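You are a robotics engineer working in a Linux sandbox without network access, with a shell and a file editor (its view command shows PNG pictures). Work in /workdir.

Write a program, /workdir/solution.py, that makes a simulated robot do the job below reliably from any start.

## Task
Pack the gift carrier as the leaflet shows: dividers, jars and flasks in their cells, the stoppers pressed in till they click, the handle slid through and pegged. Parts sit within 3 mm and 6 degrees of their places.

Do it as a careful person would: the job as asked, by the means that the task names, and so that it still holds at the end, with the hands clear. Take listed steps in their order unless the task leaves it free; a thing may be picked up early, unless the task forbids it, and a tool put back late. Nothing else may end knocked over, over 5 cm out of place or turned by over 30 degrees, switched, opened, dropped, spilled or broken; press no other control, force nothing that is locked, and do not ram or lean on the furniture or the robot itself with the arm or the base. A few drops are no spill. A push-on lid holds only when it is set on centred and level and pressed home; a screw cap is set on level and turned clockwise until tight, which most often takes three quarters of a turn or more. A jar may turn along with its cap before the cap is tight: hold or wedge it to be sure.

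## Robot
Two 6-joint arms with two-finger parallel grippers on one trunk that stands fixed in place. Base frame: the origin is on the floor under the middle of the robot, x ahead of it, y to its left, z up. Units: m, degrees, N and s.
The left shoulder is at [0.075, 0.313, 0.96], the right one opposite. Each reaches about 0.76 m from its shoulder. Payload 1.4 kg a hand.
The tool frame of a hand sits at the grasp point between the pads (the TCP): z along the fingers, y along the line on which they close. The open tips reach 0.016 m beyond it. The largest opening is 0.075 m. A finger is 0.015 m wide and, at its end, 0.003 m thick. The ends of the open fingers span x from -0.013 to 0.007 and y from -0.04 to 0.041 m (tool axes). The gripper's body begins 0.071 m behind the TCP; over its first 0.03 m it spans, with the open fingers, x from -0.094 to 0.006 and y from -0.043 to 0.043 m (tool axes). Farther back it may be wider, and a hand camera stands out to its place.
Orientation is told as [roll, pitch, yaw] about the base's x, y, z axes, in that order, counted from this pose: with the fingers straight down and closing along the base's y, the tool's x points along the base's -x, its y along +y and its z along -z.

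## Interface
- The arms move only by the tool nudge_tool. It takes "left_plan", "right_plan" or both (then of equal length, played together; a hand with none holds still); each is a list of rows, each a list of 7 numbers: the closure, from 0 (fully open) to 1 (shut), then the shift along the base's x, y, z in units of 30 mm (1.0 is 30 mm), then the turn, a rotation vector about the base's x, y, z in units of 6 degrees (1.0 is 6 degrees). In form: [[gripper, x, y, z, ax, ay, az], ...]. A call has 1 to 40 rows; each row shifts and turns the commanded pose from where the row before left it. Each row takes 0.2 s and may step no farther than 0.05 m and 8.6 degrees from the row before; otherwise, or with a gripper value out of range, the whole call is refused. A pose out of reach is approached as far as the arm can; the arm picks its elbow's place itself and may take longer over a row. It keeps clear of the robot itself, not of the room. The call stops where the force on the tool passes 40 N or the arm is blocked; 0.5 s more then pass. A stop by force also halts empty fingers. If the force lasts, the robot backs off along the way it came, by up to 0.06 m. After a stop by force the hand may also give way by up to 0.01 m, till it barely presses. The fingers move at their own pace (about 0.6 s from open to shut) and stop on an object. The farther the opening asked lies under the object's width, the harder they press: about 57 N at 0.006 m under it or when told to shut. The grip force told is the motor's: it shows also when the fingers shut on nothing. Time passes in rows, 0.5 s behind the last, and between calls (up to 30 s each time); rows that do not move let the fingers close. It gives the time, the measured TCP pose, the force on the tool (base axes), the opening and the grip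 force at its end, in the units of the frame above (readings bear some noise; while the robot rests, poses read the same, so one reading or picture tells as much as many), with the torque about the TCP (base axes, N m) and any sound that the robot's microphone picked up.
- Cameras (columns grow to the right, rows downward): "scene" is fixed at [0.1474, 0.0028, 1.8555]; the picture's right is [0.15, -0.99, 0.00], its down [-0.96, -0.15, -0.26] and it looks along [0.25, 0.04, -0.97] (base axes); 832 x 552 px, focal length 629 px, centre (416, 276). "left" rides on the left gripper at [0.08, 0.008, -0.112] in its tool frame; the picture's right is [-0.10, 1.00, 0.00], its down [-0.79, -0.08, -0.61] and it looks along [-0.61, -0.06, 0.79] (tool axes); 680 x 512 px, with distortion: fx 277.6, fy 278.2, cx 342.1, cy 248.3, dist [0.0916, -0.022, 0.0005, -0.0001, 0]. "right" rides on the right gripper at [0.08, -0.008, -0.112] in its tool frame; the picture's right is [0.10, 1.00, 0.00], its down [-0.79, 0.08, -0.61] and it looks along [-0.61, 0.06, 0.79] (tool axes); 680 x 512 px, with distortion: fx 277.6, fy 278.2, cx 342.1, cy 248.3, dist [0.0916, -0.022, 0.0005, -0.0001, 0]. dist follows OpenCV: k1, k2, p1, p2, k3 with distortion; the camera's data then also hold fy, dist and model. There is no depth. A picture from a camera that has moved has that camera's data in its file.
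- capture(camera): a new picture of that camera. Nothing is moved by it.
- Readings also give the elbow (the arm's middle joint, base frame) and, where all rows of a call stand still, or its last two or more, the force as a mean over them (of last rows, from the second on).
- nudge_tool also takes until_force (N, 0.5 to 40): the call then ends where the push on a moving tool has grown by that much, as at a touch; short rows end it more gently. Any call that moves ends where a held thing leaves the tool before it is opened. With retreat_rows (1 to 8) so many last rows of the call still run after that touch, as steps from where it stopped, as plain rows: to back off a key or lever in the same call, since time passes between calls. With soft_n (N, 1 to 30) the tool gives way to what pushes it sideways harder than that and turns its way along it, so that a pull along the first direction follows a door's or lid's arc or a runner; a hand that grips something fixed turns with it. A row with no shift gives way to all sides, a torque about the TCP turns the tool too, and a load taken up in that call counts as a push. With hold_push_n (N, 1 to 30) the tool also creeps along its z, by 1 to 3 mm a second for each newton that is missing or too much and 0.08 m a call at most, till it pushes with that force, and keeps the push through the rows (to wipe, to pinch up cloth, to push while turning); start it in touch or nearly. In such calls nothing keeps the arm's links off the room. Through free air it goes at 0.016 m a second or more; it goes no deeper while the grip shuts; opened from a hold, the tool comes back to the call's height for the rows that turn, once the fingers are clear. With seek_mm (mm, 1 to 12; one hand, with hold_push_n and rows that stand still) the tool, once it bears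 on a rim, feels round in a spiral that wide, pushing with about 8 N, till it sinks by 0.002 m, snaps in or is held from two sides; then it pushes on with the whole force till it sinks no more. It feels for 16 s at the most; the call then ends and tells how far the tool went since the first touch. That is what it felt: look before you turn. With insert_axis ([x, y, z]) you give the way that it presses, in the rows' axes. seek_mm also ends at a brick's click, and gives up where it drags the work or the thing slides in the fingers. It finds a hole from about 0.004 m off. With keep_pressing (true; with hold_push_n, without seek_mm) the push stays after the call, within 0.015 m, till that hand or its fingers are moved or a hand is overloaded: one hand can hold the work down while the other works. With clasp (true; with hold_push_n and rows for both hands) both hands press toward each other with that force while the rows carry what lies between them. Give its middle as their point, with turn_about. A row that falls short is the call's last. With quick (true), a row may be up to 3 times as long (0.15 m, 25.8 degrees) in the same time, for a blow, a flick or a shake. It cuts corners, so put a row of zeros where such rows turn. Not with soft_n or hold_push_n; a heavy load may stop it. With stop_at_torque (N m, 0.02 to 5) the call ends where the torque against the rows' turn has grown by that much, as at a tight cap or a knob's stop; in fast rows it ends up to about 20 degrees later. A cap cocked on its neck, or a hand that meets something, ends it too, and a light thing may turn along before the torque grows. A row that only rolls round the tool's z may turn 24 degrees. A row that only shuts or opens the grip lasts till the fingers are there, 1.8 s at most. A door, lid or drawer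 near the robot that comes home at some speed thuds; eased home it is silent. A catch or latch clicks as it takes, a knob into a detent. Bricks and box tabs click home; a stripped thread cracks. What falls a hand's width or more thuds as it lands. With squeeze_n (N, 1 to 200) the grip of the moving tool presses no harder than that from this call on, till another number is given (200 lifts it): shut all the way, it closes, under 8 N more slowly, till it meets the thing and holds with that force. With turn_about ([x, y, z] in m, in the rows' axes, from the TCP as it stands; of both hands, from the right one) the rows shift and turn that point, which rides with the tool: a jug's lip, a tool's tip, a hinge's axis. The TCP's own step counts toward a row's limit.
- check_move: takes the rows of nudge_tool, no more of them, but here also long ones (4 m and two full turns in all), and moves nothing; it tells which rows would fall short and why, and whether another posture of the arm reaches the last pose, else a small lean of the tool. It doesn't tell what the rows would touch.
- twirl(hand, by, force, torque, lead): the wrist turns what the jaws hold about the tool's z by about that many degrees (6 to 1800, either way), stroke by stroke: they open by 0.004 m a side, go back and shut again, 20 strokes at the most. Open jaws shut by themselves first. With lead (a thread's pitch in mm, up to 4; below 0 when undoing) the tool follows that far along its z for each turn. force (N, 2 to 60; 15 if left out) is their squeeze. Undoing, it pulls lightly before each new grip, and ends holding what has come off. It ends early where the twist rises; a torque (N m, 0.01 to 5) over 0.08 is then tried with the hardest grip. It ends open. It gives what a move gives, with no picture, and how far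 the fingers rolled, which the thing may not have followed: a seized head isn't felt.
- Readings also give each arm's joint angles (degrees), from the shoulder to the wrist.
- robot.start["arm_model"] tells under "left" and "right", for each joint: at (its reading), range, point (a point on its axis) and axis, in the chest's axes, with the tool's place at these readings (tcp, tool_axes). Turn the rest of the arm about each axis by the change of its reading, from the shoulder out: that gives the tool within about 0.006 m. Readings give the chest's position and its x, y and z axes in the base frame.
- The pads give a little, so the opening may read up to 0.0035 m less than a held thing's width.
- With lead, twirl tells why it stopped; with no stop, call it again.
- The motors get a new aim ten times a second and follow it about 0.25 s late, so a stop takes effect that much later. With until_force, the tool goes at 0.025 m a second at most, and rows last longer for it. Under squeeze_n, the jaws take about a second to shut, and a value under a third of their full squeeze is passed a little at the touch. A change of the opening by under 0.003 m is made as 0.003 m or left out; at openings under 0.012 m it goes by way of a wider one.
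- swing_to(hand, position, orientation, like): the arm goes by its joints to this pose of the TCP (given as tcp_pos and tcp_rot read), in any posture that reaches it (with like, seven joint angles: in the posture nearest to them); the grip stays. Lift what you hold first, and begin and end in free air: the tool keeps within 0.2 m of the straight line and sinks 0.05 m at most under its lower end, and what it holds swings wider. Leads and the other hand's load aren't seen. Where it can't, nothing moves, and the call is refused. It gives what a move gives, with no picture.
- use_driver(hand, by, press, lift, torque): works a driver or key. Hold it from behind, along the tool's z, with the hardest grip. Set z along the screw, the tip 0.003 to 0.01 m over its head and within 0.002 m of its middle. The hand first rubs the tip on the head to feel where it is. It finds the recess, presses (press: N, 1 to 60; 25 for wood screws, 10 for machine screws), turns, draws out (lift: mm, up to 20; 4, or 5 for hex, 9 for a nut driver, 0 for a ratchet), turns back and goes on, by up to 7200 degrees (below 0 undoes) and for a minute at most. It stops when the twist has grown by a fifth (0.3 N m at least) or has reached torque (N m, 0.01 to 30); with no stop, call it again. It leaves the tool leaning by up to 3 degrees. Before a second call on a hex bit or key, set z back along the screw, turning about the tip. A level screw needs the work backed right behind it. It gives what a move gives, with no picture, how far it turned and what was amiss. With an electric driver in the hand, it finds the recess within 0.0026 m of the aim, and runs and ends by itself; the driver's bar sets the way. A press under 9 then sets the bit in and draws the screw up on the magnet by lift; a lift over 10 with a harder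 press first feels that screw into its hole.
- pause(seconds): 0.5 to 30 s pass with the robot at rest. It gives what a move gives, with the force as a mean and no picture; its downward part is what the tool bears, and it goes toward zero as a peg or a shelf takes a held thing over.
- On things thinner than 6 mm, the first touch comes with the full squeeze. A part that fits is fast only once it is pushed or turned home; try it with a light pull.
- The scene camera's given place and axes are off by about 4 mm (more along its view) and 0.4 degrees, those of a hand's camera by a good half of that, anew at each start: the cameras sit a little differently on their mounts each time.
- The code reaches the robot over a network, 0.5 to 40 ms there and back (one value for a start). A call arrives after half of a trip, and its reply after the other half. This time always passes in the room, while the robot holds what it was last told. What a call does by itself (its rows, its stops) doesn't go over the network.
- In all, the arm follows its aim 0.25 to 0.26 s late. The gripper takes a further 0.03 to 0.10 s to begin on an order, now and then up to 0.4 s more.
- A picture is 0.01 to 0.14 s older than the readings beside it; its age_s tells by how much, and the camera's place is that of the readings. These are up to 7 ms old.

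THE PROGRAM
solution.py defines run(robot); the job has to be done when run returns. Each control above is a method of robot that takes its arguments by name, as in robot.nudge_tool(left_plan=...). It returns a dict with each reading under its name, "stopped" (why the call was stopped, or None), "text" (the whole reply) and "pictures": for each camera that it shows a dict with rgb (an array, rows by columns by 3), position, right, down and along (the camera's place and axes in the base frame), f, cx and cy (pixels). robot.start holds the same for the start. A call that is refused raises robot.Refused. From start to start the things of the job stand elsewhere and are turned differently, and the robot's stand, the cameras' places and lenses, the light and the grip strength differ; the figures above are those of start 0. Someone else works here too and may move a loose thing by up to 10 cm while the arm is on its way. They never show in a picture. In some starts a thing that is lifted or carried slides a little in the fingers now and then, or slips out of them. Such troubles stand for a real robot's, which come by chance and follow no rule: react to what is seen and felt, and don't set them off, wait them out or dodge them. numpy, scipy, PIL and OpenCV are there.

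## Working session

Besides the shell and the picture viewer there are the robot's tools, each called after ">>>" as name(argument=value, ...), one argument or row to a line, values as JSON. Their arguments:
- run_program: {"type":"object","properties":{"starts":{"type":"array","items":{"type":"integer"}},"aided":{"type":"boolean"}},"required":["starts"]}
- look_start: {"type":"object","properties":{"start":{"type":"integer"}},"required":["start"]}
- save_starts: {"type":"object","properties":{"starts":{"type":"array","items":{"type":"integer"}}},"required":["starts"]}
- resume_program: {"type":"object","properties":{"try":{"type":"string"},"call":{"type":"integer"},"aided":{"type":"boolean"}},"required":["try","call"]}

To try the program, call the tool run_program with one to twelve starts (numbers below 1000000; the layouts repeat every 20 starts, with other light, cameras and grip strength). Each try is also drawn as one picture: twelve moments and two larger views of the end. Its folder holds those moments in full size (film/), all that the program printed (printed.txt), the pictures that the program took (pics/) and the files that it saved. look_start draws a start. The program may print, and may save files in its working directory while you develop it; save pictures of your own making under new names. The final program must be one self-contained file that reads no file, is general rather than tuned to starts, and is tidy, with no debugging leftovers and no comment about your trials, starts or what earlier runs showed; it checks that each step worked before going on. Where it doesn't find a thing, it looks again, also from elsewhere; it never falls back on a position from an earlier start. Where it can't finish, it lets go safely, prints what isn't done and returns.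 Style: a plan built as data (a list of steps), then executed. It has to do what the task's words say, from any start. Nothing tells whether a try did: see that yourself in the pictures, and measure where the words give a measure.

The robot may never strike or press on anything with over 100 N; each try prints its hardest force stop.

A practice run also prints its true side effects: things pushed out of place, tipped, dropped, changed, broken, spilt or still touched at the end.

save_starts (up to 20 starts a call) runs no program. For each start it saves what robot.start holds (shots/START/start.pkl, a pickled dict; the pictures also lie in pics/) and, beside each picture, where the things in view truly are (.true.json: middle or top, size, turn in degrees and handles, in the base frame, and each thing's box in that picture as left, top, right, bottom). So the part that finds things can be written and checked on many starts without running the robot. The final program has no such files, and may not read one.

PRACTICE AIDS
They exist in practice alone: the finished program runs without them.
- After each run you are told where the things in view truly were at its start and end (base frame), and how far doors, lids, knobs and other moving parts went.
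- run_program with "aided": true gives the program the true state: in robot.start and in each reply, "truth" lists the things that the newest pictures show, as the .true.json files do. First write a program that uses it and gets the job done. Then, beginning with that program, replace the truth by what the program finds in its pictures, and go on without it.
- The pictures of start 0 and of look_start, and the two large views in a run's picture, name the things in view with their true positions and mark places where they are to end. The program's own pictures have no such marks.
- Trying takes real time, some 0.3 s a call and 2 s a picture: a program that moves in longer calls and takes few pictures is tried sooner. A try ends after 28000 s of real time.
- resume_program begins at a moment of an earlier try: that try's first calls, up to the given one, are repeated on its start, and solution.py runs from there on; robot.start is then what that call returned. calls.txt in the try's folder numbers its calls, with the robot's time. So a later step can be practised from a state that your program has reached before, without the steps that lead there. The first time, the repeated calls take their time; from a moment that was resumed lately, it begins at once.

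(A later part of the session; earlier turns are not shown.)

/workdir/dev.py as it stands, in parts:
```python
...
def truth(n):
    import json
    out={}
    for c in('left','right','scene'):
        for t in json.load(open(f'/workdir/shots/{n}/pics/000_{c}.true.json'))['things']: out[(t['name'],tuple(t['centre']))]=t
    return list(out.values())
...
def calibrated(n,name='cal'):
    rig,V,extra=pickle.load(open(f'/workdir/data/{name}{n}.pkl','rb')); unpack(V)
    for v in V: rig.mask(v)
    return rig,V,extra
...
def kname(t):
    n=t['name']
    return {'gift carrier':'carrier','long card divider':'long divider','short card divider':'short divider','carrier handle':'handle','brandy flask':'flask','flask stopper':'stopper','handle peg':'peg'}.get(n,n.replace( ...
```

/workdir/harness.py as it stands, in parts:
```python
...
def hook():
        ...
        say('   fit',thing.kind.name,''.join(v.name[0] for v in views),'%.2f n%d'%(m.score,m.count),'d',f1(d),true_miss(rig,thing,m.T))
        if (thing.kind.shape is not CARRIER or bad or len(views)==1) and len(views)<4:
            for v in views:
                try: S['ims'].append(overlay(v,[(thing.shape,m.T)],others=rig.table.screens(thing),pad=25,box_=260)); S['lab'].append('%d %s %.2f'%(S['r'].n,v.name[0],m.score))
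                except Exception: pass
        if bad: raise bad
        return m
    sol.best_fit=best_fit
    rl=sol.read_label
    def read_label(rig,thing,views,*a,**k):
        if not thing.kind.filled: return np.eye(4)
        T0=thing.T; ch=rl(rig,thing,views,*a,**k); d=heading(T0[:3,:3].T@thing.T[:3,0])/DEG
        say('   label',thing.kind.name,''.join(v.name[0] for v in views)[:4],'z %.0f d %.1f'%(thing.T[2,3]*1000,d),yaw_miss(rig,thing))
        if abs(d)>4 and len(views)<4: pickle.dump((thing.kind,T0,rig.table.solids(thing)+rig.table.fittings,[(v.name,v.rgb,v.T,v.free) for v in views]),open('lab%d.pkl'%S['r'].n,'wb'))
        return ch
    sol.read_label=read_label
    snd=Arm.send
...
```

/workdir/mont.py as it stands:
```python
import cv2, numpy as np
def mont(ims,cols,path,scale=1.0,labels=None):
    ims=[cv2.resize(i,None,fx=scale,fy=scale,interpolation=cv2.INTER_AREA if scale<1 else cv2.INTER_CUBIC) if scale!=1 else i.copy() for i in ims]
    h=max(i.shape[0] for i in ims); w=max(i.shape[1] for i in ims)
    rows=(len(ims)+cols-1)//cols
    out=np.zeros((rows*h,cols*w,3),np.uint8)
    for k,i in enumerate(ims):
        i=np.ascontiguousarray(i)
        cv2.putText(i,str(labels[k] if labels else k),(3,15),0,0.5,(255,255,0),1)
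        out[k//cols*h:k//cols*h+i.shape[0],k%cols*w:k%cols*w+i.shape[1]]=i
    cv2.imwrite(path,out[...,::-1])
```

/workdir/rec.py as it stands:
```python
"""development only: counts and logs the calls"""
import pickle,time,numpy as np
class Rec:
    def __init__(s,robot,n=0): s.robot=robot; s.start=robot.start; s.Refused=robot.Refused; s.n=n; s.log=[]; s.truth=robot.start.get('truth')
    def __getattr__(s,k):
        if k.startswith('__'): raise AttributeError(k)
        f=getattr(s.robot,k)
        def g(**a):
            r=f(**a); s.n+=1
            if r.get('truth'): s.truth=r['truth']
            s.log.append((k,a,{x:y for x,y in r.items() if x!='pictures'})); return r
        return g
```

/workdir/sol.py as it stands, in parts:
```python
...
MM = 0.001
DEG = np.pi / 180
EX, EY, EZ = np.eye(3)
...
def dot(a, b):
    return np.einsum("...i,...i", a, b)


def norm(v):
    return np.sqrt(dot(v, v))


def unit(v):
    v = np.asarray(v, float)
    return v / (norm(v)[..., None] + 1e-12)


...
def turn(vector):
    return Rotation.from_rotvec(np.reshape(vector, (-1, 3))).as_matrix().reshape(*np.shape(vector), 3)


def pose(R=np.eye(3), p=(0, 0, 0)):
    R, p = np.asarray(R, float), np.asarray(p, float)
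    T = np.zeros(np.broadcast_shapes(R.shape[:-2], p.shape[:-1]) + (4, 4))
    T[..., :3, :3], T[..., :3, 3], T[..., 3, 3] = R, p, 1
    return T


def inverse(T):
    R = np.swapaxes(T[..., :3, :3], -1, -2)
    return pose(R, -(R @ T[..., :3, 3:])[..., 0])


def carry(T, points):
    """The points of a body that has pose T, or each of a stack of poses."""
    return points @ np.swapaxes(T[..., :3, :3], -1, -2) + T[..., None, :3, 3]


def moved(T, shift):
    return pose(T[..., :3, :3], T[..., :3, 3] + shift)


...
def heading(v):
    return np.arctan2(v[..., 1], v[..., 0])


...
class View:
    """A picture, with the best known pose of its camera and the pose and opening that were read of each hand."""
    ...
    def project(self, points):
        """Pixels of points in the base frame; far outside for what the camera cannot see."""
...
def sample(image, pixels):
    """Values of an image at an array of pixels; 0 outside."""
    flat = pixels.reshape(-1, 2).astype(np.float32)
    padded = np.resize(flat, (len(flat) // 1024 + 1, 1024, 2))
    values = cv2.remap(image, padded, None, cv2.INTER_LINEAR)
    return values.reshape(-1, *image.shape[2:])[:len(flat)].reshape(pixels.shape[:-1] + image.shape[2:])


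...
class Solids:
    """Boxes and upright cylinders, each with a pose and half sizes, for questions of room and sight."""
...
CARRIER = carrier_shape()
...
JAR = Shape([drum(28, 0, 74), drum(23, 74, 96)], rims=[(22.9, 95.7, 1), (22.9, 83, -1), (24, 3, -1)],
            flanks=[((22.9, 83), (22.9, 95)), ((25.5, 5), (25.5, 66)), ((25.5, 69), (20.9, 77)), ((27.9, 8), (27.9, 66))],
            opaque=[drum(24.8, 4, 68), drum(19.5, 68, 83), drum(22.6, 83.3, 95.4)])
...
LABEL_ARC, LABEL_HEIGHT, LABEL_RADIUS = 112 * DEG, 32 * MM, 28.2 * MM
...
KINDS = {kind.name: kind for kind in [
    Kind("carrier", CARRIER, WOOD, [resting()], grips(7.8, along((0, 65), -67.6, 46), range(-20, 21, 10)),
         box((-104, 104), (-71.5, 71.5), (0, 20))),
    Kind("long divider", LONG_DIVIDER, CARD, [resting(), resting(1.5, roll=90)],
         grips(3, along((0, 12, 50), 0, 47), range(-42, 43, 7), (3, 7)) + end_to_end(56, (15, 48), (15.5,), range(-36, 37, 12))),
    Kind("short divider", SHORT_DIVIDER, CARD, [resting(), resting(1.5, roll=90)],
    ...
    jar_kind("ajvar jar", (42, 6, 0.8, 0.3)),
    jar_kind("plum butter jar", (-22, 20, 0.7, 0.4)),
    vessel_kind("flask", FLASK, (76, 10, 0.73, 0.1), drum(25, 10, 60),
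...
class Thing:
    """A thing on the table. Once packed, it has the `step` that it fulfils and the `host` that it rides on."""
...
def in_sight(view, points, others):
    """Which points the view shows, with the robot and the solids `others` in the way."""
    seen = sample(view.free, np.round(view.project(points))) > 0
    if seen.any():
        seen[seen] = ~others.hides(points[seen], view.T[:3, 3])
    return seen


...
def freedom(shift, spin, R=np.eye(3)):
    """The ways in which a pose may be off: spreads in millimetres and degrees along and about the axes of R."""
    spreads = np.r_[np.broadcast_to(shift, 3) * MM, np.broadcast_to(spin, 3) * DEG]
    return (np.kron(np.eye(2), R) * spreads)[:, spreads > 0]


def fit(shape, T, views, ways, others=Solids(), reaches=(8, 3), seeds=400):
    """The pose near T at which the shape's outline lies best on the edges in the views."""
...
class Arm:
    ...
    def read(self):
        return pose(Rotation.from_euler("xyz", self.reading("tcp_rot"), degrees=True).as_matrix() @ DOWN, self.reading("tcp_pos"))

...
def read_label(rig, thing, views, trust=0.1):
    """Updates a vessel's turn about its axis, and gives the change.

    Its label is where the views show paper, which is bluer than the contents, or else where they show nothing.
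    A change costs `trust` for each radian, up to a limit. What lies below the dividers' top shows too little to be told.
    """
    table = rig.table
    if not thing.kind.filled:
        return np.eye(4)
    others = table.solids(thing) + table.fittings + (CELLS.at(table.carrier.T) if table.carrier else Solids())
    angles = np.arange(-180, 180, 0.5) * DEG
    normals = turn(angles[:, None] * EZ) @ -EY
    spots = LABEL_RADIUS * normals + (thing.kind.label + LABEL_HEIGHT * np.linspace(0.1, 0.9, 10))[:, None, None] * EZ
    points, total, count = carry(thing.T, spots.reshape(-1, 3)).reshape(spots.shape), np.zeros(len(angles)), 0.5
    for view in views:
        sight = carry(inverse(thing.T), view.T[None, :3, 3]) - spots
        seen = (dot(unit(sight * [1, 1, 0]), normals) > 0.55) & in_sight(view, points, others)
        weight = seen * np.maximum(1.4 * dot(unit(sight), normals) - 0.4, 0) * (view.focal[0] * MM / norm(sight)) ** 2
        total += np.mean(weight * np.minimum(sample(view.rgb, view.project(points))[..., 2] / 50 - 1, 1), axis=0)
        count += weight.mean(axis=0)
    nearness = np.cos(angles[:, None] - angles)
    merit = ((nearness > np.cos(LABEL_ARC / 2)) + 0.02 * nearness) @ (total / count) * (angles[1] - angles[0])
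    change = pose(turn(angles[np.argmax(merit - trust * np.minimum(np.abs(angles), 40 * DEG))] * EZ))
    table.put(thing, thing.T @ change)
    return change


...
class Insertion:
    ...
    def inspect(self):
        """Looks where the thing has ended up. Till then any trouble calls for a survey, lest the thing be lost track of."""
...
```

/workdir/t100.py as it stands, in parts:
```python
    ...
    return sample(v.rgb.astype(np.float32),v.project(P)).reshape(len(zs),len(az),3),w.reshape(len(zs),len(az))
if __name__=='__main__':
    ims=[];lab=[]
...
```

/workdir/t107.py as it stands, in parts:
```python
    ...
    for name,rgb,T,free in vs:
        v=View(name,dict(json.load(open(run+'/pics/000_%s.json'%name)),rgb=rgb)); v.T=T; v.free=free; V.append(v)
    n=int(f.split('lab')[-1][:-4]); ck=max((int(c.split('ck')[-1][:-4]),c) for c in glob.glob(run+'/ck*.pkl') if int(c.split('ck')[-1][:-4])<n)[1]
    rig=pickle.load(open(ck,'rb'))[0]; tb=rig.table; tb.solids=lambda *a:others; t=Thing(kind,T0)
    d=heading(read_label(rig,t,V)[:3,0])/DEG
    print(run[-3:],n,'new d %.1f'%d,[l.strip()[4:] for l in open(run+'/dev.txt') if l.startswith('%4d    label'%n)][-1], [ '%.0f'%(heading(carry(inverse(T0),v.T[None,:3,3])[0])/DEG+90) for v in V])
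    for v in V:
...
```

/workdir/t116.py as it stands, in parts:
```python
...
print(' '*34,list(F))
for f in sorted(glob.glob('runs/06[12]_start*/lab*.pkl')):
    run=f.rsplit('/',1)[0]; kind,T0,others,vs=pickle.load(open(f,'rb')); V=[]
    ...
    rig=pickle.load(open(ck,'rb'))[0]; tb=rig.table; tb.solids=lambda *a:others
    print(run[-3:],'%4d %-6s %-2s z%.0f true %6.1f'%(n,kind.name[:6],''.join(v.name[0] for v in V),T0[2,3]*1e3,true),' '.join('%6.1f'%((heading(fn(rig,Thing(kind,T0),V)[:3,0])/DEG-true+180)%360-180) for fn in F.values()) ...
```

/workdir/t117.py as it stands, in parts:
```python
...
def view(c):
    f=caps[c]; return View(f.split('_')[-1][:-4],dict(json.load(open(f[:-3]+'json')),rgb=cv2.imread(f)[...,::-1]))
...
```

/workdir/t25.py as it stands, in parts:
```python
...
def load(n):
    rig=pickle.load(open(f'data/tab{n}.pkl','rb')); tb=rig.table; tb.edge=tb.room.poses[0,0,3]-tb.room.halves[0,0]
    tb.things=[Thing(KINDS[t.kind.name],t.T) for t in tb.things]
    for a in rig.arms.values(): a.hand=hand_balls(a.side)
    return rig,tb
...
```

View /workdir/v/x.jpg

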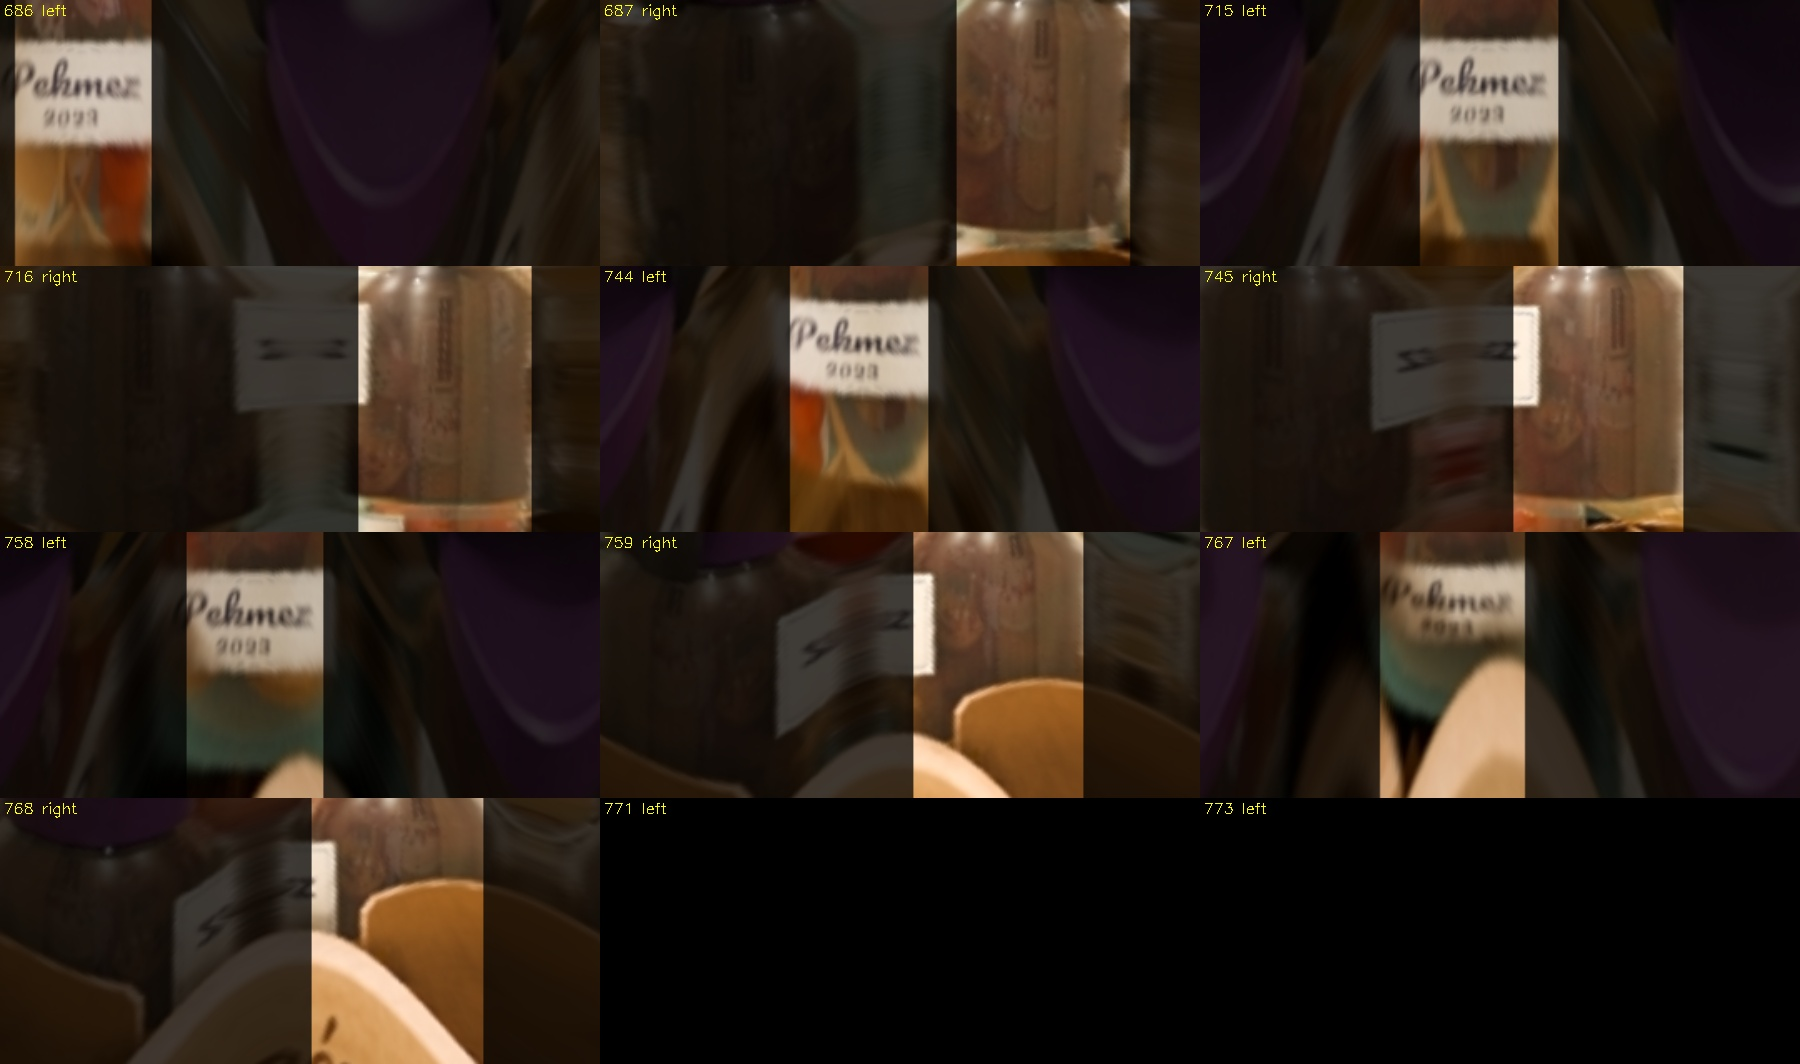

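```bash
cd /workdir && cat > t118.py <<'EOF'
from dev import *
import harness,sys,json,sol,inspect
src=inspect.getsource(sol.read_label); old='total += np.mean(weight * np.minimum(sample(view.rgb, view.project(points))[..., 2] / 50 - 1, 1), axis=0)'; assert old in src
def alt(k,fl=50): return 'blue = sample(view.rgb, view.project(points))[..., 2]; total += np.mean(weight * np.minimum(blue / max(%g, %g * np.max(np.sum(seen * blue, axis=0) / (seen.sum(axis=0) + 0.5))) - 1, 1), axis=0)'%(fl,k)
alts={'50':old,'.35':alt(.35),'.4':alt(.4),'.45':alt(.45),'.5':alt(.5),'.4/45':alt(.4,45),'.45/45':alt(.45,45)}
F={}
for k,a in alts.items(): g=dict(vars(sol)); exec(src.replace(old,a),g); F[k]=g['read_label']
if __name__=='__main__':
  print(' '*34,list(F)); E=[]
  for f in sorted(glob.glob('runs/06[12]_start*/lab*.pkl')):
    run=f.rsplit('/',1)[0]; kind,T0,others,vs=pickle.load(open(f,'rb')); V=[]
    n=int(f.split('lab')[-1][:-4]); l=[l for l in open(run+'/dev.txt') if l.startswith('%4d    label'%n)][-1].split(); true=float(l[l.index('d')+1])-float(l[l.index('yawerr')+1])
    if len({v[0] for v in vs})>1 and T0[2,3]<.83 and kind.name=='flask': continue
    for name,rgb,T,free in vs:
        v=View(name,dict(json.load(open(run+'/pics/000_%s.json'%name)),rgb=rgb)); v.T=T; v.free=free; V.append(v)
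    ck=max((int(c.split('ck')[-1][:-4]),c) for c in glob.glob(run+'/ck*.pkl') if int(c.split('ck')[-1][:-4])<n)[1]
    rig=pickle.load(open(ck,'rb'))[0]; tb=rig.table; tb.solids=lambda *a:others
    e=[((heading(fn(rig,Thing(kind,T0),V)[:3,0])/DEG-true+180)%360-180) for fn in F.values()]; E.append(e)
    print(run[-3:],'%4d %-6s %-2s z%.0f true %6.1f'%(n,kind.name[:6],''.join(v.name[0] for v in V),T0[2,3]*1e3,true),' '.join('%6.1f'%x for x in e))
  print(np.minimum(np.abs(E),10).mean(0))
EOF
OMP_NUM_THREADS=1 timeout 300 python t118.py; cat t107.py | head -40
```

```text
                                   ['50', '.35', '.4', '.45', '.5', '.4/45', '.45/45']
142  386 flask  l  z820 true   76.8   84.2   84.2   84.2   84.2   84.2   83.7   83.7
142  401 flask  ll z787 true -218.1  179.6  179.6  179.6  179.6  179.6  176.1  176.1
142  418 flask  l  z782 true  111.1 -111.1 -111.1 -111.1 -111.1 -111.1 -111.1 -111.1
142  428 flask  ll z761 true  119.8 -119.8 -119.8 -119.8 -119.8 -119.8 -119.8 -119.8
142  446 flask  lr z842 true -209.0    1.5    1.5    1.5    1.5    1.5    1.5    1.5
142  452 flask  l  z793 true -131.9  -20.6  -20.6  -20.6  -20.6  -20.6  131.9  131.9
142  462 flask  ll z760 true  -77.7   77.7   77.7   77.7   77.7   77.7   77.7   77.7
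142  480 flask  lr z843 true  -50.2    3.2    3.2    2.7    1.7    1.7    2.7    1.7
142  517 flask  ll z760 true   -3.5    3.5    3.5    3.5    3.5    3.5    3.5    3.5
142  535 flask  lr z838 true    5.4    0.6    0.6    0.6    0.6   -0.4    0.6    0.6
152  270 flask  lr z846 true   23.5   -1.0   -1.0   -1.0   -1.0   -0.5   -1.0   -1.0
152  917 flask  lr z846 true  -59.5   -1.5   -1.5   -1.5   -1.5   -1.5   -1.5   -1.5
177  247 flask  lr z844 true  -63.6   -0.9   -0.9   -0.9   -0.9   -0.9   -0.9   -0.9
177  385 flask  ll z761 true  -29.8   38.3   38.3   38.3   38.3   38.3   38.3   38.3
177  403 flask  lr z842 true  -37.2   -0.3   -0.8   -0.8   -0.8   -0.8   -0.8   -0.8
177  707 plum b l  z785 true   62.5  -38.0  -36.5  -35.5  -27.5  -26.0  -35.5  -27.5
177  715 plum b l  z761 true   37.8  -90.8  -31.3  -27.3  -22.8  -20.8  -27.3  -22.8
177  733 plum b lr z841 true   31.1    0.9    0.9    0.9    0.9    0.9    0.9    0.9
177  916 flask  lr z847 true  -18.8    0.3    0.3    0.3    0.3    0.3    0.3    0.3
182  211 flask  lr z841 true   -3.8   -4.7   -4.7   -4.7   -6.7   -8.2   -4.2   -6.7
182  226 flask  lr z848 true    7.1   -7.1   -7.1   -7.1   -7.1   -7.1   -7.1   -7.1
182  279 flask  lr z837 true   23.2   -0.2   -0.2   -0.2   -0.2   -0.2   -0.2   -0.2
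182  496 flask  ll z788 true -335.3  178.3  178.3  178.3  178.3  178.3  176.8  176.8
182  540 flask  lr z843 true  118.0    0.0    0.0    0.0    0.0    0.0    0.0    0.0
186  318 flask  ll z790 true   49.2   -2.7   -0.2   -0.2   -0.2    0.3   -0.2   -0.2
186  344 flask  ll z760 true    0.2   -6.2   -6.2   -6.2   -6.2   -5.2   -6.2   -6.2
186  362 flask  lr z842 true    6.2   -0.2   -0.2   -0.2   -1.2   -1.2   -0.2   -1.2
186  661 plum b lr z840 true  -49.9    0.9    0.9    0.4    0.4    0.4    0.4    0.4
195  342 flask  ll z799 true  -55.2   -0.8   -1.3   -2.3   -2.3   -2.8   -2.3   -2.3
197  260 flask  lr z848 true  -54.4   -0.1   -0.1   -0.1   -0.1   -0.6   -0.1   -0.1
197  405 flask  lr z841 true    6.2   -1.2   -1.2   -1.2   -1.2   -1.2   -1.2   -1.2
197  655 plum b ll z759 true   44.9    0.1    0.1    0.1    0.1    0.1    0.1    0.1
[4.31 4.26 4.26 4.32 4.35 4.25 4.32]
from dev import *
import harness,sys,json,sol
ims=[];lab=[]
for f in sys.argv[1:]:
    run=f.rsplit('/',1)[0]; kind,T0,others,vs=pickle.load(open(f,'rb')); V=[]
    for name,rgb,T,free in vs:
        v=View(name,dict(json.load(open(run+'/pics/000_%s.json'%name)),rgb=rgb)); v.T=T; v.free=free; V.append(v)
    n=int(f.split('lab')[-1][:-4]); ck=max((int(c.split('ck')[-1][:-4]),c) for c in glob.glob(run+'/ck*.pkl') if int(c.split('ck')[-1][:-4])<n)[1]
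    rig=pickle.load(open(ck,'rb'))[0]; tb=rig.table; tb.solids=lambda *a:others; t=Thing(kind,T0)
    d=heading(read_label(rig,t,V)[:3,0])/DEG
    print(run[-3:],n,'new d %.1f'%d,[l.strip()[4:] for l in open(run+'/dev.txt') if l.startswith('%4d    label'%n)][-1], [ '%.0f'%(heading(carry(inverse(T0),v.T[None,:3,3])[0])/DEG+90) for v in V])
    for v in V:
        P=v.project(carry(T0,kind.skin)); lo,hi=P.min(0)-20,P.max(0)+20; c=(lo+hi)/2; s=(hi-lo).max()/2
        M=np.array([[200/s,0,200-c[0]*200/s],[0,200/s,200-c[1]*200/s]]); im=cv2.warpAffine(v.rgb,M,(400,400),flags=cv2.INTER_CUBIC).copy()
        for a in (-56,56):
            nrm=turn(a*DEG*EZ)@-EY; sp=LABEL_RADIUS*nrm+(kind.label+LABEL_HEIGHT*np.linspace(0,1,5))[:,None]*EZ
            for p in v.project(carry(T0,sp)): cv2.circle(im,tuple(int(x) for x in M@np.r_[p,1]),2,(255,0,0),-1)
        ims.append(im); lab.append('%s %d'%(run[-3:],n))
mont(ims,4,'v/x.jpg',labels=lab)
```

```bash
cd /workdir && python t110.py 065_start220 0.485,0.453,0.80 0 690 s 110 ; awk '$4!="capture" && $4!="nudge_tool"' runs/065_start220/calls.txt | head; cat t110.py
```

```text
4
import sys,glob,cv2,json,numpy as np
from mont import mont
from sol import View
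run=sys.argv[1]; P=np.array([[float(x) for x in sys.argv[2].split(',')]]); lo,hi=int(sys.argv[3]),int(sys.argv[4]); names=sys.argv[5]; half=float(sys.argv[6])
fs=[f for f in sorted(glob.glob('runs/%s/pics/*.png'%run),key=lambda f:int(f.split('/')[-1].split('_')[0])) if not f.split('/')[-1].startswith('000')]
caps=[(int(l.split()[0]),f) for l,f in zip([l for l in open('runs/%s/calls.txt'%run) if 'capture' in l],fs)]
ims=[];lab=[]
for c,f in caps:
    name=f.split('_')[-1][:-4]
    if not lo<=c<=hi or name[0] not in names: continue
    try: j=json.load(open(f[:-4]+'.json'))
    except Exception: j=json.load(open('runs/%s/pics/000_%s.json'%(run,name)))
    rgb=cv2.imread(f)[...,::-1]; v=View(name,dict(j,rgb=rgb)); p=v.project(P)[0]
    if not (0<p[0]<v.size[0] and 0<p[1]<v.size[1]): continue
    s=half*v.focal[0]/np.linalg.norm(v.T[:3,3]-P[0]); M=np.array([[130/s,0,130-p[0]*130/s],[0,130/s,130-p[1]*130/s]])
    ims.append(cv2.warpAffine(np.ascontiguousarray(rgb),M,(260,260),flags=cv2.INTER_CUBIC)); lab.append('%d %s'%(c,name[0]))
print(len(ims)); k=max(1,int(np.ceil(len(ims)/24))); mont(ims[::k],6,'v/x.jpg',labels=lab[::k])
```

```bash
cd /workdir && cat > t119.py <<'EOF'
exec(open('t117.py').read().split('mont(ims')[0].replace('print(','(lambda *a:0)('))
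from t118 import F
class Tb:
    carrier=None; fittings=Solids()
    def solids(s,*a): return Solids()
    def put(s,t,T): t.T=T
class R: table=Tb()
print(list(F))
for a,b,true in ((686,687,-135),(715,716,-15),(744,745,-34),(758,759,-34),(767,768,-34)):
    (va,Ta),(vb,Tb_)=OUT[a],OUT[b]; vb.T=Ta@inverse(Tb_)@vb.T
    if a>750:
        R.table.carrier=Thing(KINDS['carrier'],moved(Ta@pose(p=np.array([0,32.5,-5.5])*MM),-EZ*(.022 if a==758 else 0)))
    for start in (0,true,true+20):
        print(a,'from',start,'true',true,[round(start+heading(fn(R,Thing(KINDS['plum butter jar'],Ta@pose(turn(start*DEG*EZ))),[va,vb])[:3,0])/DEG) for fn in F.values()])
EOF
OMP_NUM_THREADS=1 timeout 200 python t119.py;  python t110.py 065_start220 0.485,0.453,0.80 0 690 slr 0.14
```

```text
['50', '.35', '.4', '.45', '.5', '.4/45', '.45/45']
686 from 0 true -135 [-124, -124, -123, -123, -122, -130, -129]
686 from -135 true -135 [-135, -135, -135, -135, -135, -135, -135]
686 from -115 true -135 [-115, -115, -115, -115, -115, -115, -115]
715 from 0 true -15 [0, -12, -13, -13, -14, -13, -13]
715 from -15 true -15 [-14, -14, -14, -14, -15, -14, -14]
715 from 5 true -15 [5, -12, -12, -13, -14, -12, -13]
744 from 0 true -34 [2, -31, -32, -32, -32, -32, -32]
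744 from -34 true -34 [-2, -32, -32, -32, -33, -32, -32]
744 from -14 true -34 [-1, -31, -32, -32, -32, -32, -32]
758 from 0 true -34 [-2, -34, -35, -35, -35, -35, -35]
758 from -34 true -34 [-34, -34, -35, -35, -36, -35, -35]
758 from -14 true -34 [-14, -34, -35, -35, -36, -35, -35]
767 from 0 true -34 [0, 0, -33, -33, -34, -33, -33]
767 from -34 true -34 [-34, -34, -34, -34, -34, -34, -34]
767 from -14 true -34 [-14, -32, -33, -33, -34, -33, -33]
72
```

View /workdir/v/x.jpg

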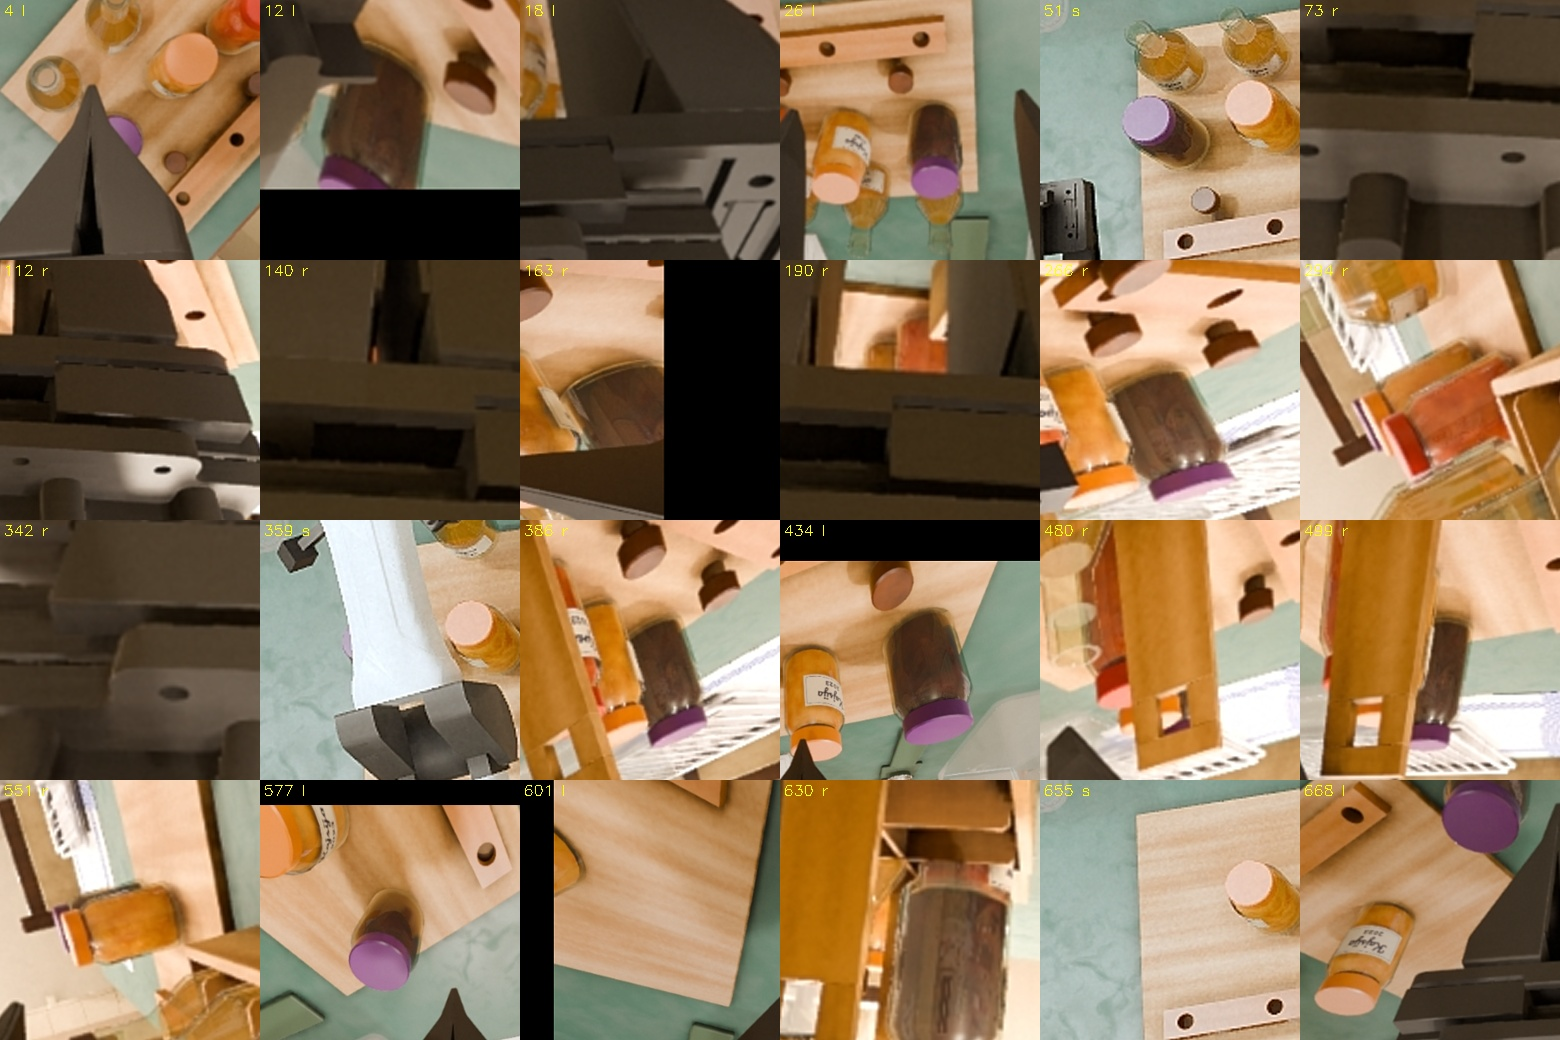

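```bash
cd /workdir; cat t115.py; grep -n "tour\|def yaw_miss" -A3 harness.py | head -50; ls runs/*/tour*.pkl | wc -l; ls runs/*/tour*.pkl | tail -30 | tr '\n' ' '; ls data | head -50 | tr '\n' ' '
```

```text
from dev import *
import harness,sys,json,sol
ims=[];lab=[]
for f in sys.argv[1:]:
    run=f.rsplit('/',1)[0]; kind,T0,others,vs=pickle.load(open(f,'rb')); V=[]
    n=int(f.split('lab')[-1][:-4]); l=[l for l in open(run+'/dev.txt') if l.startswith('%4d    label'%n)][-1].split(); true=float(l[l.index('d')+1])-float(l[l.index('yawerr')+1])
    T=T0@pose(turn(EZ*true*DEG))
    for name,rgb,Tv,free in vs:
        v=View(name,dict(json.load(open(run+'/pics/000_%s.json'%name)),rgb=rgb)); v.T=Tv; v.free=free
        angles=np.arange(-130,130,1/3)*DEG; normals=turn(angles[:,None]*EZ)@-EY
        spots=LABEL_RADIUS*normals+(kind.label+LABEL_HEIGHT*np.linspace(1.2,-.2,100))[:,None,None]*EZ
        pts=carry(T,spots.reshape(-1,3)).reshape(spots.shape); im=sample(v.rgb,v.project(pts)).copy(); sight=carry(inverse(T),v.T[None,:3,3])-spots
        f2=dot(unit(sight*[1,1,0]),normals); im[f2<0.05]=0
        if dot(unit(sight),normals).max()<.4: continue
        for a in(-56,56): im[:12,(a+130)*3]=im[-12:,(a+130)*3]=(255,0,0)
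        im[:4][f2[:4]>.55]=(0,255,0); cv2.putText(im,'%s %d'%(run[-3:],n),(2,20),0,.6,(255,255,0),1); ims.append(im)
ims+=[ims[0]*0]*(len(ims)%2); cv2.imwrite('v/x.jpg',np.vstack([np.hstack(ims[k:k+2]) for k in range(0,len(ims),2)])[...,::-1])
23:def yaw_miss(rig,thing):
24-    tr=S['r'].truth or []; c=[u for u in tr if 'gift' in u['name']]; us=[u for u in tr if kname(u)==thing.kind.name]
25-    if not us or not c or not rig.table.carrier: return ''
26-    u=min(us,key=lambda u:norm(np.array(u['centre'])-thing.middle)); off=(heading(rig.table.carrier.T[:3,0])/DEG-c[0]['yaw']+90)%180-90
--
79:    tr=Rig.tour
80:    def tour(rig):
81-        V=tr(rig)
82-        if rig.table:
83:            rb,rp=rig.robot,rig.reply; rig.robot=None; rig.reply={a:b for a,b in rp.items() if a!='pictures'}; pickle.dump((rig,V),open('tour%d.pkl'%rb.n,'wb')); rig.robot=rb; rig.reply=rp
84-        return V
85:    Rig.tour=tour
86-    pk=sol.pick
87-    def pick(rig,arm,thing,grip,hold):
88-        G=thing.kind.grips[grip]; say(' pick',thing.kind.name,arm.side,'at',f1(thing.middle*1000),'up %.2f'%thing.T[2,2],'grip',f1(G[:3,3]*1000),'lean %.0f'%(np.arctan2(-G[0,2],-G[2,2])/DEG),'tilt %.0f cost %.1f play %.1f'%(angle_between((hold.T@G)[:3,2],-EZ)/DEG,hold.cost,hold.play*1000))
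106
runs/051_start119/tour210.pkl runs/051_start120/tour911.pkl runs/051_start121/tour1017.pkl runs/055_start126/tour110.pkl runs/055_start129/tour104.pkl runs/055_start130/tour831.pkl runs/059_start132/tour146.pkl runs/059_start132/tour195.pkl runs/059_start132/tour244.pkl runs/059_start132/tour293.pkl runs/059_start132/tour342.pkl runs/059_start132/tour391.pkl runs/059_start132/tour440.pkl runs/059_start132/tour487.pkl runs/059_start132/tour536.pkl runs/059_start132/tour585.pkl runs/059_start132/tour632.pkl runs/059_start132/tour681.pkl runs/059_start132/tour99.pkl runs/059_start137/tour110.pkl runs/061_start142/tour505.pkl runs/061_start150/tour407.pkl runs/061_start150/tour486.pkl runs/061_start152/tour605.pkl runs/061_start152/tour913.pkl runs/061_start177/tour428.pkl runs/062_start182/tour249.pkl runs/062_start182/tour300.pkl runs/062_start182/tour565.pkl runs/062_start192/tour338.pkl cal0.pkl cal1.pkl cal10.pkl cal11.pkl cal12.pkl cal13.pkl cal14.pkl cal15.pkl cal16.pkl cal17.pkl cal18.pkl cal19.pkl cal2.pkl cal3.pkl cal4.pkl cal5.pkl cal6.pkl cal7.pkl cal8.pkl cal9.pkl cand0.pkl cand10.pkl col.pkl lab.npy lev0.pkl lev1.pkl lev10.pkl lev11.pkl lev12.pkl lev13.pkl lev14.pkl lev15.pkl lev16.pkl lev17.pkl lev18.pkl lev19.pkl lev2.pkl lev3.pkl lev4.pkl lev5.pkl lev6.pkl lev7.pkl lev8.pkl lev9.pkl route16.pkl routet3.pkl routet8.pkl tab0.pkl tab1.pkl tab10.pkl 
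```

```bash
cd /workdir && cat t21.py | head -30; grep -ln "read_label" t*.py; cat t104.py 2>/dev/null | head -30
```

```text
from dev import *
import sys, sol
ob=sol.best_of; LOG=[]
def bo(*a):
    m=ob(*a); LOG.append(m); return m
sol.best_of=bo
for n in map(int,sys.argv[1:]):
    rig,V,X=calibrated(n,'cal'); B=X['boards']; t0=time.time(); tr=truth(n); [v.cache.pop("tones",0) for v in V]
    tb=Table(V,B,X['pts']); out=[]
    for name,kind in KINDS.items():
        LOG.clear(); tb.search(kind,V,[],12); want=CONTENTS.get(name,1)
        if len(tb.of(kind))<want or len(LOG)>want+len(BERTHS.get(name,[]))+1: out.append(name[:4]+('!! ' if len(tb.of(kind))<want else ' ')+' '.join('%.2f'%m.score for m in LOG if m.score>.42)+' (%d)'%len(LOG))
    P=np.array([t.middle for t in tb.things]); Q=np.array([min((u['centre'] for u in tr if kname(u)==t.kind.name),key=lambda c:norm(c-t.middle)) for t in tb.things])
    ok=norm(P-Q)<.04; R=Rotation.align_vectors((Q[ok]-Q[ok].mean(0))*[1,1,0],(P[ok]-P[ok].mean(0))*[1,1,0])[0].as_matrix(); E=((P-P[ok].mean(0)*[1,1,0])@R.T+Q[ok].mean(0)*[1,1,0]-Q)*1000
    print(n,'%.0fs'%(time.time()-t0),'mean z %.1f sd'%E[:,2].mean(),E.std(0).round(1),[(t.kind.name,e.round(1).tolist()) for t,e in zip(tb.things,E) if norm(e)>4],' | '.join(out),flush=True)

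t105.py
t106.py
t107.py
t116.py
t118.py
import glob,json,cv2,numpy as np
from mont import mont
best=[]
for f in glob.glob('runs/05[0-6]_start*/pics/*.json'):
    if 'scene' in f or 'true' in f: continue
    d=json.load(open(f)); p=np.array(d['position']); a=np.array(d['along']); t=np.array([.74,-.15,.95])-p; n=np.linalg.norm(t)
    if t@a/n>.8: best.append((n,f))
best.sort(); print(best[:8])
mont([cv2.imread(f.replace('.json','.png'))[...,::-1] for _,f in best[:6]],3,'v/a.jpg',labels=[f[5:] for _,f in best[:6]])
```

```bash
cd /workdir && cat t106.py; sed -n 1,14p t105.py
```

```text
from dev import *
import harness,sys,json,sol
ims=[];lab=[]
for f in sorted(glob.glob('runs/061_start*/lab*.pkl')):
    run=f.rsplit('/',1)[0]; kind,T0,others,vs=pickle.load(open(f,'rb')); V=[]
    for name,rgb,T,free in vs:
        v=View(name,dict(json.load(open(run+'/pics/000_%s.json'%name)),rgb=rgb)); v.T=T; v.free=free; V.append(v)
    n=int(f.split('lab')[-1][:-4]); ck=max((int(c.split('ck')[-1][:-4]),c) for c in glob.glob(run+'/ck*.pkl') if int(c.split('ck')[-1][:-4])<n)[1]
    rig=pickle.load(open(ck,'rb'))[0]; tb=rig.table; tb.solids=lambda *a:others; t=Thing(kind,T0)
    d=heading(read_label(rig,t,V)[:3,0])/DEG
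    print(run[-3:],n,'new d %.1f'%d,[l.strip()[4:] for l in open(run+'/dev.txt') if l.startswith('%4d    label'%n)][-1])
    if (run[-3:],n) in (('152',888),('177',908),('150',313),('142',446)):
        for v in V: ims.append(overlay(v,[(kind.shape,T0)],others=others,pad=30,box_=400)); lab.append('%s %d'%(run[-3:],n))
mont(ims,4,'v/x.jpg',labels=lab)
import sys,importlib
mod=sys.argv[1]; sys.modules['sol']=importlib.import_module(mod)
from dev import *
import harness,sol
for n in map(int,sys.argv[2:]):
    _,V,X=calibrated(n,'cal'); rig=Rig(type('R',(),dict(start=pickle.load(open('shots/%d/start.pkl'%n,'rb'))))); tb=rig.table=pickle.load(open('data/tb%d.pkl'%n,'rb')); out=[]; t0=time.time()
    for a in rig.arms.values(): a.held=None
    for t in tb.things: t.handicap=np.zeros((2,len(t.kind.grips)))
    if hasattr(sol,'read_label'): [read_label(rig,t,V,0) for t in tb.things]
    c=tb.carrier; c.T=c.twin_near(pose(turn(-90*DEG*EZ))); b=berth_for_carrier(rig,c)
    if b is not None: c.T=b
    for k,s in enumerate(PACKING[:12]):
        t=s.next_part(tb)
        if s.kind.filled:
```

```bash
cd /workdir && cat > t120.py <<'EOF'
from dev import *
import harness,sys,json,sol,inspect
src=inspect.getsource(sol.read_label); old='total += np.mean(weight * np.minimum(sample(view.rgb, view.project(points))[..., 2] / 50 - 1, 1), axis=0)'; assert old in src
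def alt(k,fl='50'): return 'blue = sample(view.rgb, view.project(points))[..., 2]; total += np.mean(weight * np.minimum(blue / max(%s, %g * np.max(np.sum(seen * blue, axis=0) / (seen.sum(axis=0) + 0.5))) - 1, 1), axis=0)'%(fl,k)
alts={'50':old,'.4':alt(.4),'.4/p75':alt(.4,'(75 if "plum" in thing.kind.name else 50)'),'.4/j70':alt(.4,'(70 if "jar" in thing.kind.name else 50)')}
F={}
for k,a in alts.items(): g=dict(vars(sol)); exec(src.replace(old,a),g); F[k]=g['read_label']
if __name__=='__main__':
  S=collections.defaultdict(list); E=collections.defaultdict(list)
  for n in range(20):
    _,V,X=calibrated(n,'cal'); rig=type('R',(),{})(); tb=rig.table=pickle.load(open('data/tb%d.pkl'%n,'rb')); tr=truth(n)
    for t in tb.things:
        t.kind=KINDS[t.kind.name]
        if not t.kind.filled or t.T[2,2]<.9: continue
        u=min((u for u in tr if kname(u)==t.kind.name),key=lambda u:norm(np.array(u['centre'])-t.middle))
        T0=t.T.copy(); e=[]
        for fn in F.values(): t.T=T0.copy(); fn(rig,t,V,0); e.append((heading(t.T[:3,0])/DEG-u['yaw']+180)%360-180)
        E[t.kind.name].append(e)
        if max(map(abs,e))>8: print(n,t.kind.name,np.round(e))
        T=T0@pose(turn(EZ*(u['yaw']*DEG-heading(T0[:3,0])))); t.T=T
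        a=np.arange(-180,180,4)*DEG; nr=turn(a[:,None]*EZ)@-EY; sp=LABEL_RADIUS*nr+(t.kind.label+LABEL_HEIGHT*np.linspace(.1,.9,10))[:,None,None]*EZ; P=carry(T,sp.reshape(-1,3)).reshape(sp.shape); oth=tb.solids(t)+tb.fittings
        for v in V:
            s=carry(inverse(T),v.T[None,:3,3])-sp; seen=(dot(unit(s*[1,1,0]),nr)>.55)&in_sight(v,P,oth)&(dot(unit(s),nr)>.45); B=sample(v.rgb,v.project(P))[...,2]
            for tag,m in (('paper',abs(a)<45*DEG),('fill',abs(a)>68*DEG)):
                if (seen&m).sum()>40: S[t.kind.name,tag].append(B[seen&m].mean())
  for k in sorted(S): print(k,len(S[k]),np.percentile(S[k],[0,2,10,50,90,98,100]).round())
  for k in E: print(k,np.minimum(np.abs(E[k]),20).mean(0))
EOF
OMP_NUM_THREADS=1 timeout 400 python t120.py
```

```text
6 flask [-73. -73. -73. -73.]
12 flask [11. 11. 11. 11.]
17 flask [34. 34. 34. 34.]
('ajvar jar', 'fill') 107 [ 0.  1.  1.  8. 21. 42. 48.]
('ajvar jar', 'paper') 104 [ 65.  75. 102. 126. 154. 163. 190.]
('apricot jar', 'fill') 63 [ 0.  0.  1.  8. 28. 38. 46.]
('apricot jar', 'paper') 96 [ 60.  91. 100. 123. 145. 152. 160.]
('flask', 'fill') 228 [ 0.  0.  1.  5. 18. 31. 41.]
('flask', 'paper') 249 [ 26.  38.  59.  96. 126. 141. 169.]
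('plum butter jar', 'fill') 76 [ 9. 10. 13. 18. 32. 44. 46.]
('plum butter jar', 'paper') 60 [ 72.  76.  92. 118. 152. 158. 159.]
ajvar jar [0.38 0.33 0.33 0.6 ]
plum butter jar [0.7  0.7  0.63 0.6 ]
flask [2.05 2.04 2.04 2.04]
apricot jar [0.53 0.55 0.55 0.47]
```

```bash
cd /workdir && cat > t121.py <<'EOF'
from t120 import *
RUNS={'065_start209':(365,23,-90,(-95,-91,-90)),'065_start211':(378,-60,-91,(-91,-90,-93)),'065_start212':(402,6,-90,(-91,-91,-91)),'065_start213':(366,160,-89,(-88,-89,-89)),'065_start217':(409,127,-90,(-90,-90,-90)),'065_start220':(413,83,-89,(-89,-125,-91))}
class Tb:
    fittings=Solids()
    def solids(s,t): return sum((x.solids for x in s.things if x is not t),Solids())
    def put(s,t,T): t.T=T
print(list(F))
for run,(cx,cy,yaw,ys) in RUNS.items():
    run='runs/'+run
    fs=[f for f in sorted(glob.glob(run+'/pics/*.png'),key=lambda f:int(f.split('/')[-1].split('_')[0])) if not f.split('/')[-1].startswith('000')]
    caps=[(int(l.split()[0]),f) for l,f in zip([l for l in open(run+'/calls.txt') if 'capture' in l],fs) if 'scene' not in f]
    C=pose(turn(EZ*yaw*DEG),np.array([cx,cy,760])*MM); tb=Tb(); tb.carrier=Thing(KINDS['carrier'],C); R=type('R',(),dict(table=tb))
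    jars=[Thing(KINDS[n],C@pose(turn(EZ*(y-yaw)*DEG),np.array([x,-32.5,5.5])*MM)) for n,x,y in zip(('ajvar jar','plum butter jar','apricot jar'),(-65,0,65),ys)]
    tb.things=[tb.carrier]+jars+[Thing(KINDS['flask'],C@pose(p=np.array([x,32.5,5.5])*MM)) for x in(-65,0,65)]
    V=[]
    for c,f in caps[-48:]:
        v=View(f.split('_')[-1][:-4],dict(json.load(open(f[:-3]+'json')),rgb=cv2.imread(f)[...,::-1])); j=jars[1]
        m=fit(CARRIER,C,[v],freedom(12,4),Solids(),(24,12,6,3,2),1500)
        if m.score<.45: continue
        v.T=C@inverse(m.T)@v.T; m=fit(JAR,j.T,[v],freedom(1,.3),sum((x.opaque for x in tb.things if x is not j),Solids()),(4,2))
        if m.score>.55 and m.count>40 and norm(m.T[:3,3]-j.T[:3,3])<.003: V.append((c,v))
    for (c,v),(d,w) in zip(V,V[1:]):
        if d-c>3 or v.name==w.name: continue
        out=[]
        for j in jars:
            e=[heading(fn(R,Thing(j.kind,j.T) if False else setattr(j,'T',T) or j,[v,w])[:3,0])/DEG for T in [j.T.copy()] for fn in F.values()]+[j.__setattr__('T',C@pose(turn(EZ*(ys[jars.index(j)]-yaw)*DEG),np.array([-65+65*jars.index(j),-32.5,5.5])*MM))]
            out.append(' '.join('%5.1f'%x for x in e[:-1]))
        print(run[-3:],c,' | '.join(out),flush=True)
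EOF
OMP_NUM_THREADS=1 timeout 400 python t121.py
```

```text
['50', '.4', '.4/p75', '.4/j70']
209 775   1.5   1.5   1.5   0.0 |  -1.5  -1.5   0.0  -1.5 |  -1.5  -1.5  -1.5   0.0
211 727   0.0   0.0   0.0  -1.0 |   0.0   0.0  -0.5   0.0 |   0.5   0.5   0.5   0.5
211 757   0.0   0.0   0.0   0.0 |   0.0   0.0   0.0   0.0 |   0.0   0.0   0.0   0.0
211 788   0.0   0.0   0.0   0.0 |   0.5   0.5   1.0   0.5 |   0.0   0.0   0.0   0.0
211 917   0.0   0.0   0.0   0.0 |   0.0   0.0   0.0   0.0 |   0.0   0.0   0.0   0.0
211 924   0.0   0.0   0.0   0.0 |   0.0   0.0   0.0   0.0 |   0.0   0.0   0.0   0.0
212 755   0.0   0.0   0.0   0.0 |   0.0   0.0   0.0   0.0 | 179.5 179.5 179.5 178.5
212 797   0.0   0.0   0.0   0.0 |   0.0   0.0   0.0   0.0 |   0.0   0.0   0.0   0.0
212 967   0.0   0.0   0.0   0.0 |   0.0   0.0   0.0   0.0 |   0.0   0.0   0.0   0.0
213 699   1.0   1.0   1.0   0.0 |   4.0   1.5   0.0   1.5 |  -2.5  -3.0  -3.0  -2.5
213 700   1.0   1.0   1.0   0.0 |   4.0   1.5   0.0   1.5 |  -1.5  -1.5  -1.5  -1.5
213 759   0.0   0.0   0.0   0.0 |   1.5   1.5   1.0   1.5 |   0.0   0.0   0.0   0.0
213 760   0.0   0.0   0.0   0.0 |   1.5   1.5   1.0   1.5 |   0.5   0.0   0.0   0.0
217 856   1.5   1.5   1.5   0.0 |   0.5   0.5   0.0   0.0 |  -1.5  -1.5  -1.5  -1.0
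217 857   1.5   1.5   1.5   0.0 |   0.5   0.5   0.0   0.0 |  -0.5  -1.0  -1.0  -1.0
220 767   1.5   1.0   1.0   0.5 |   1.5   1.5   1.0   1.5 | 125.0 125.0 125.0 -172.0
```

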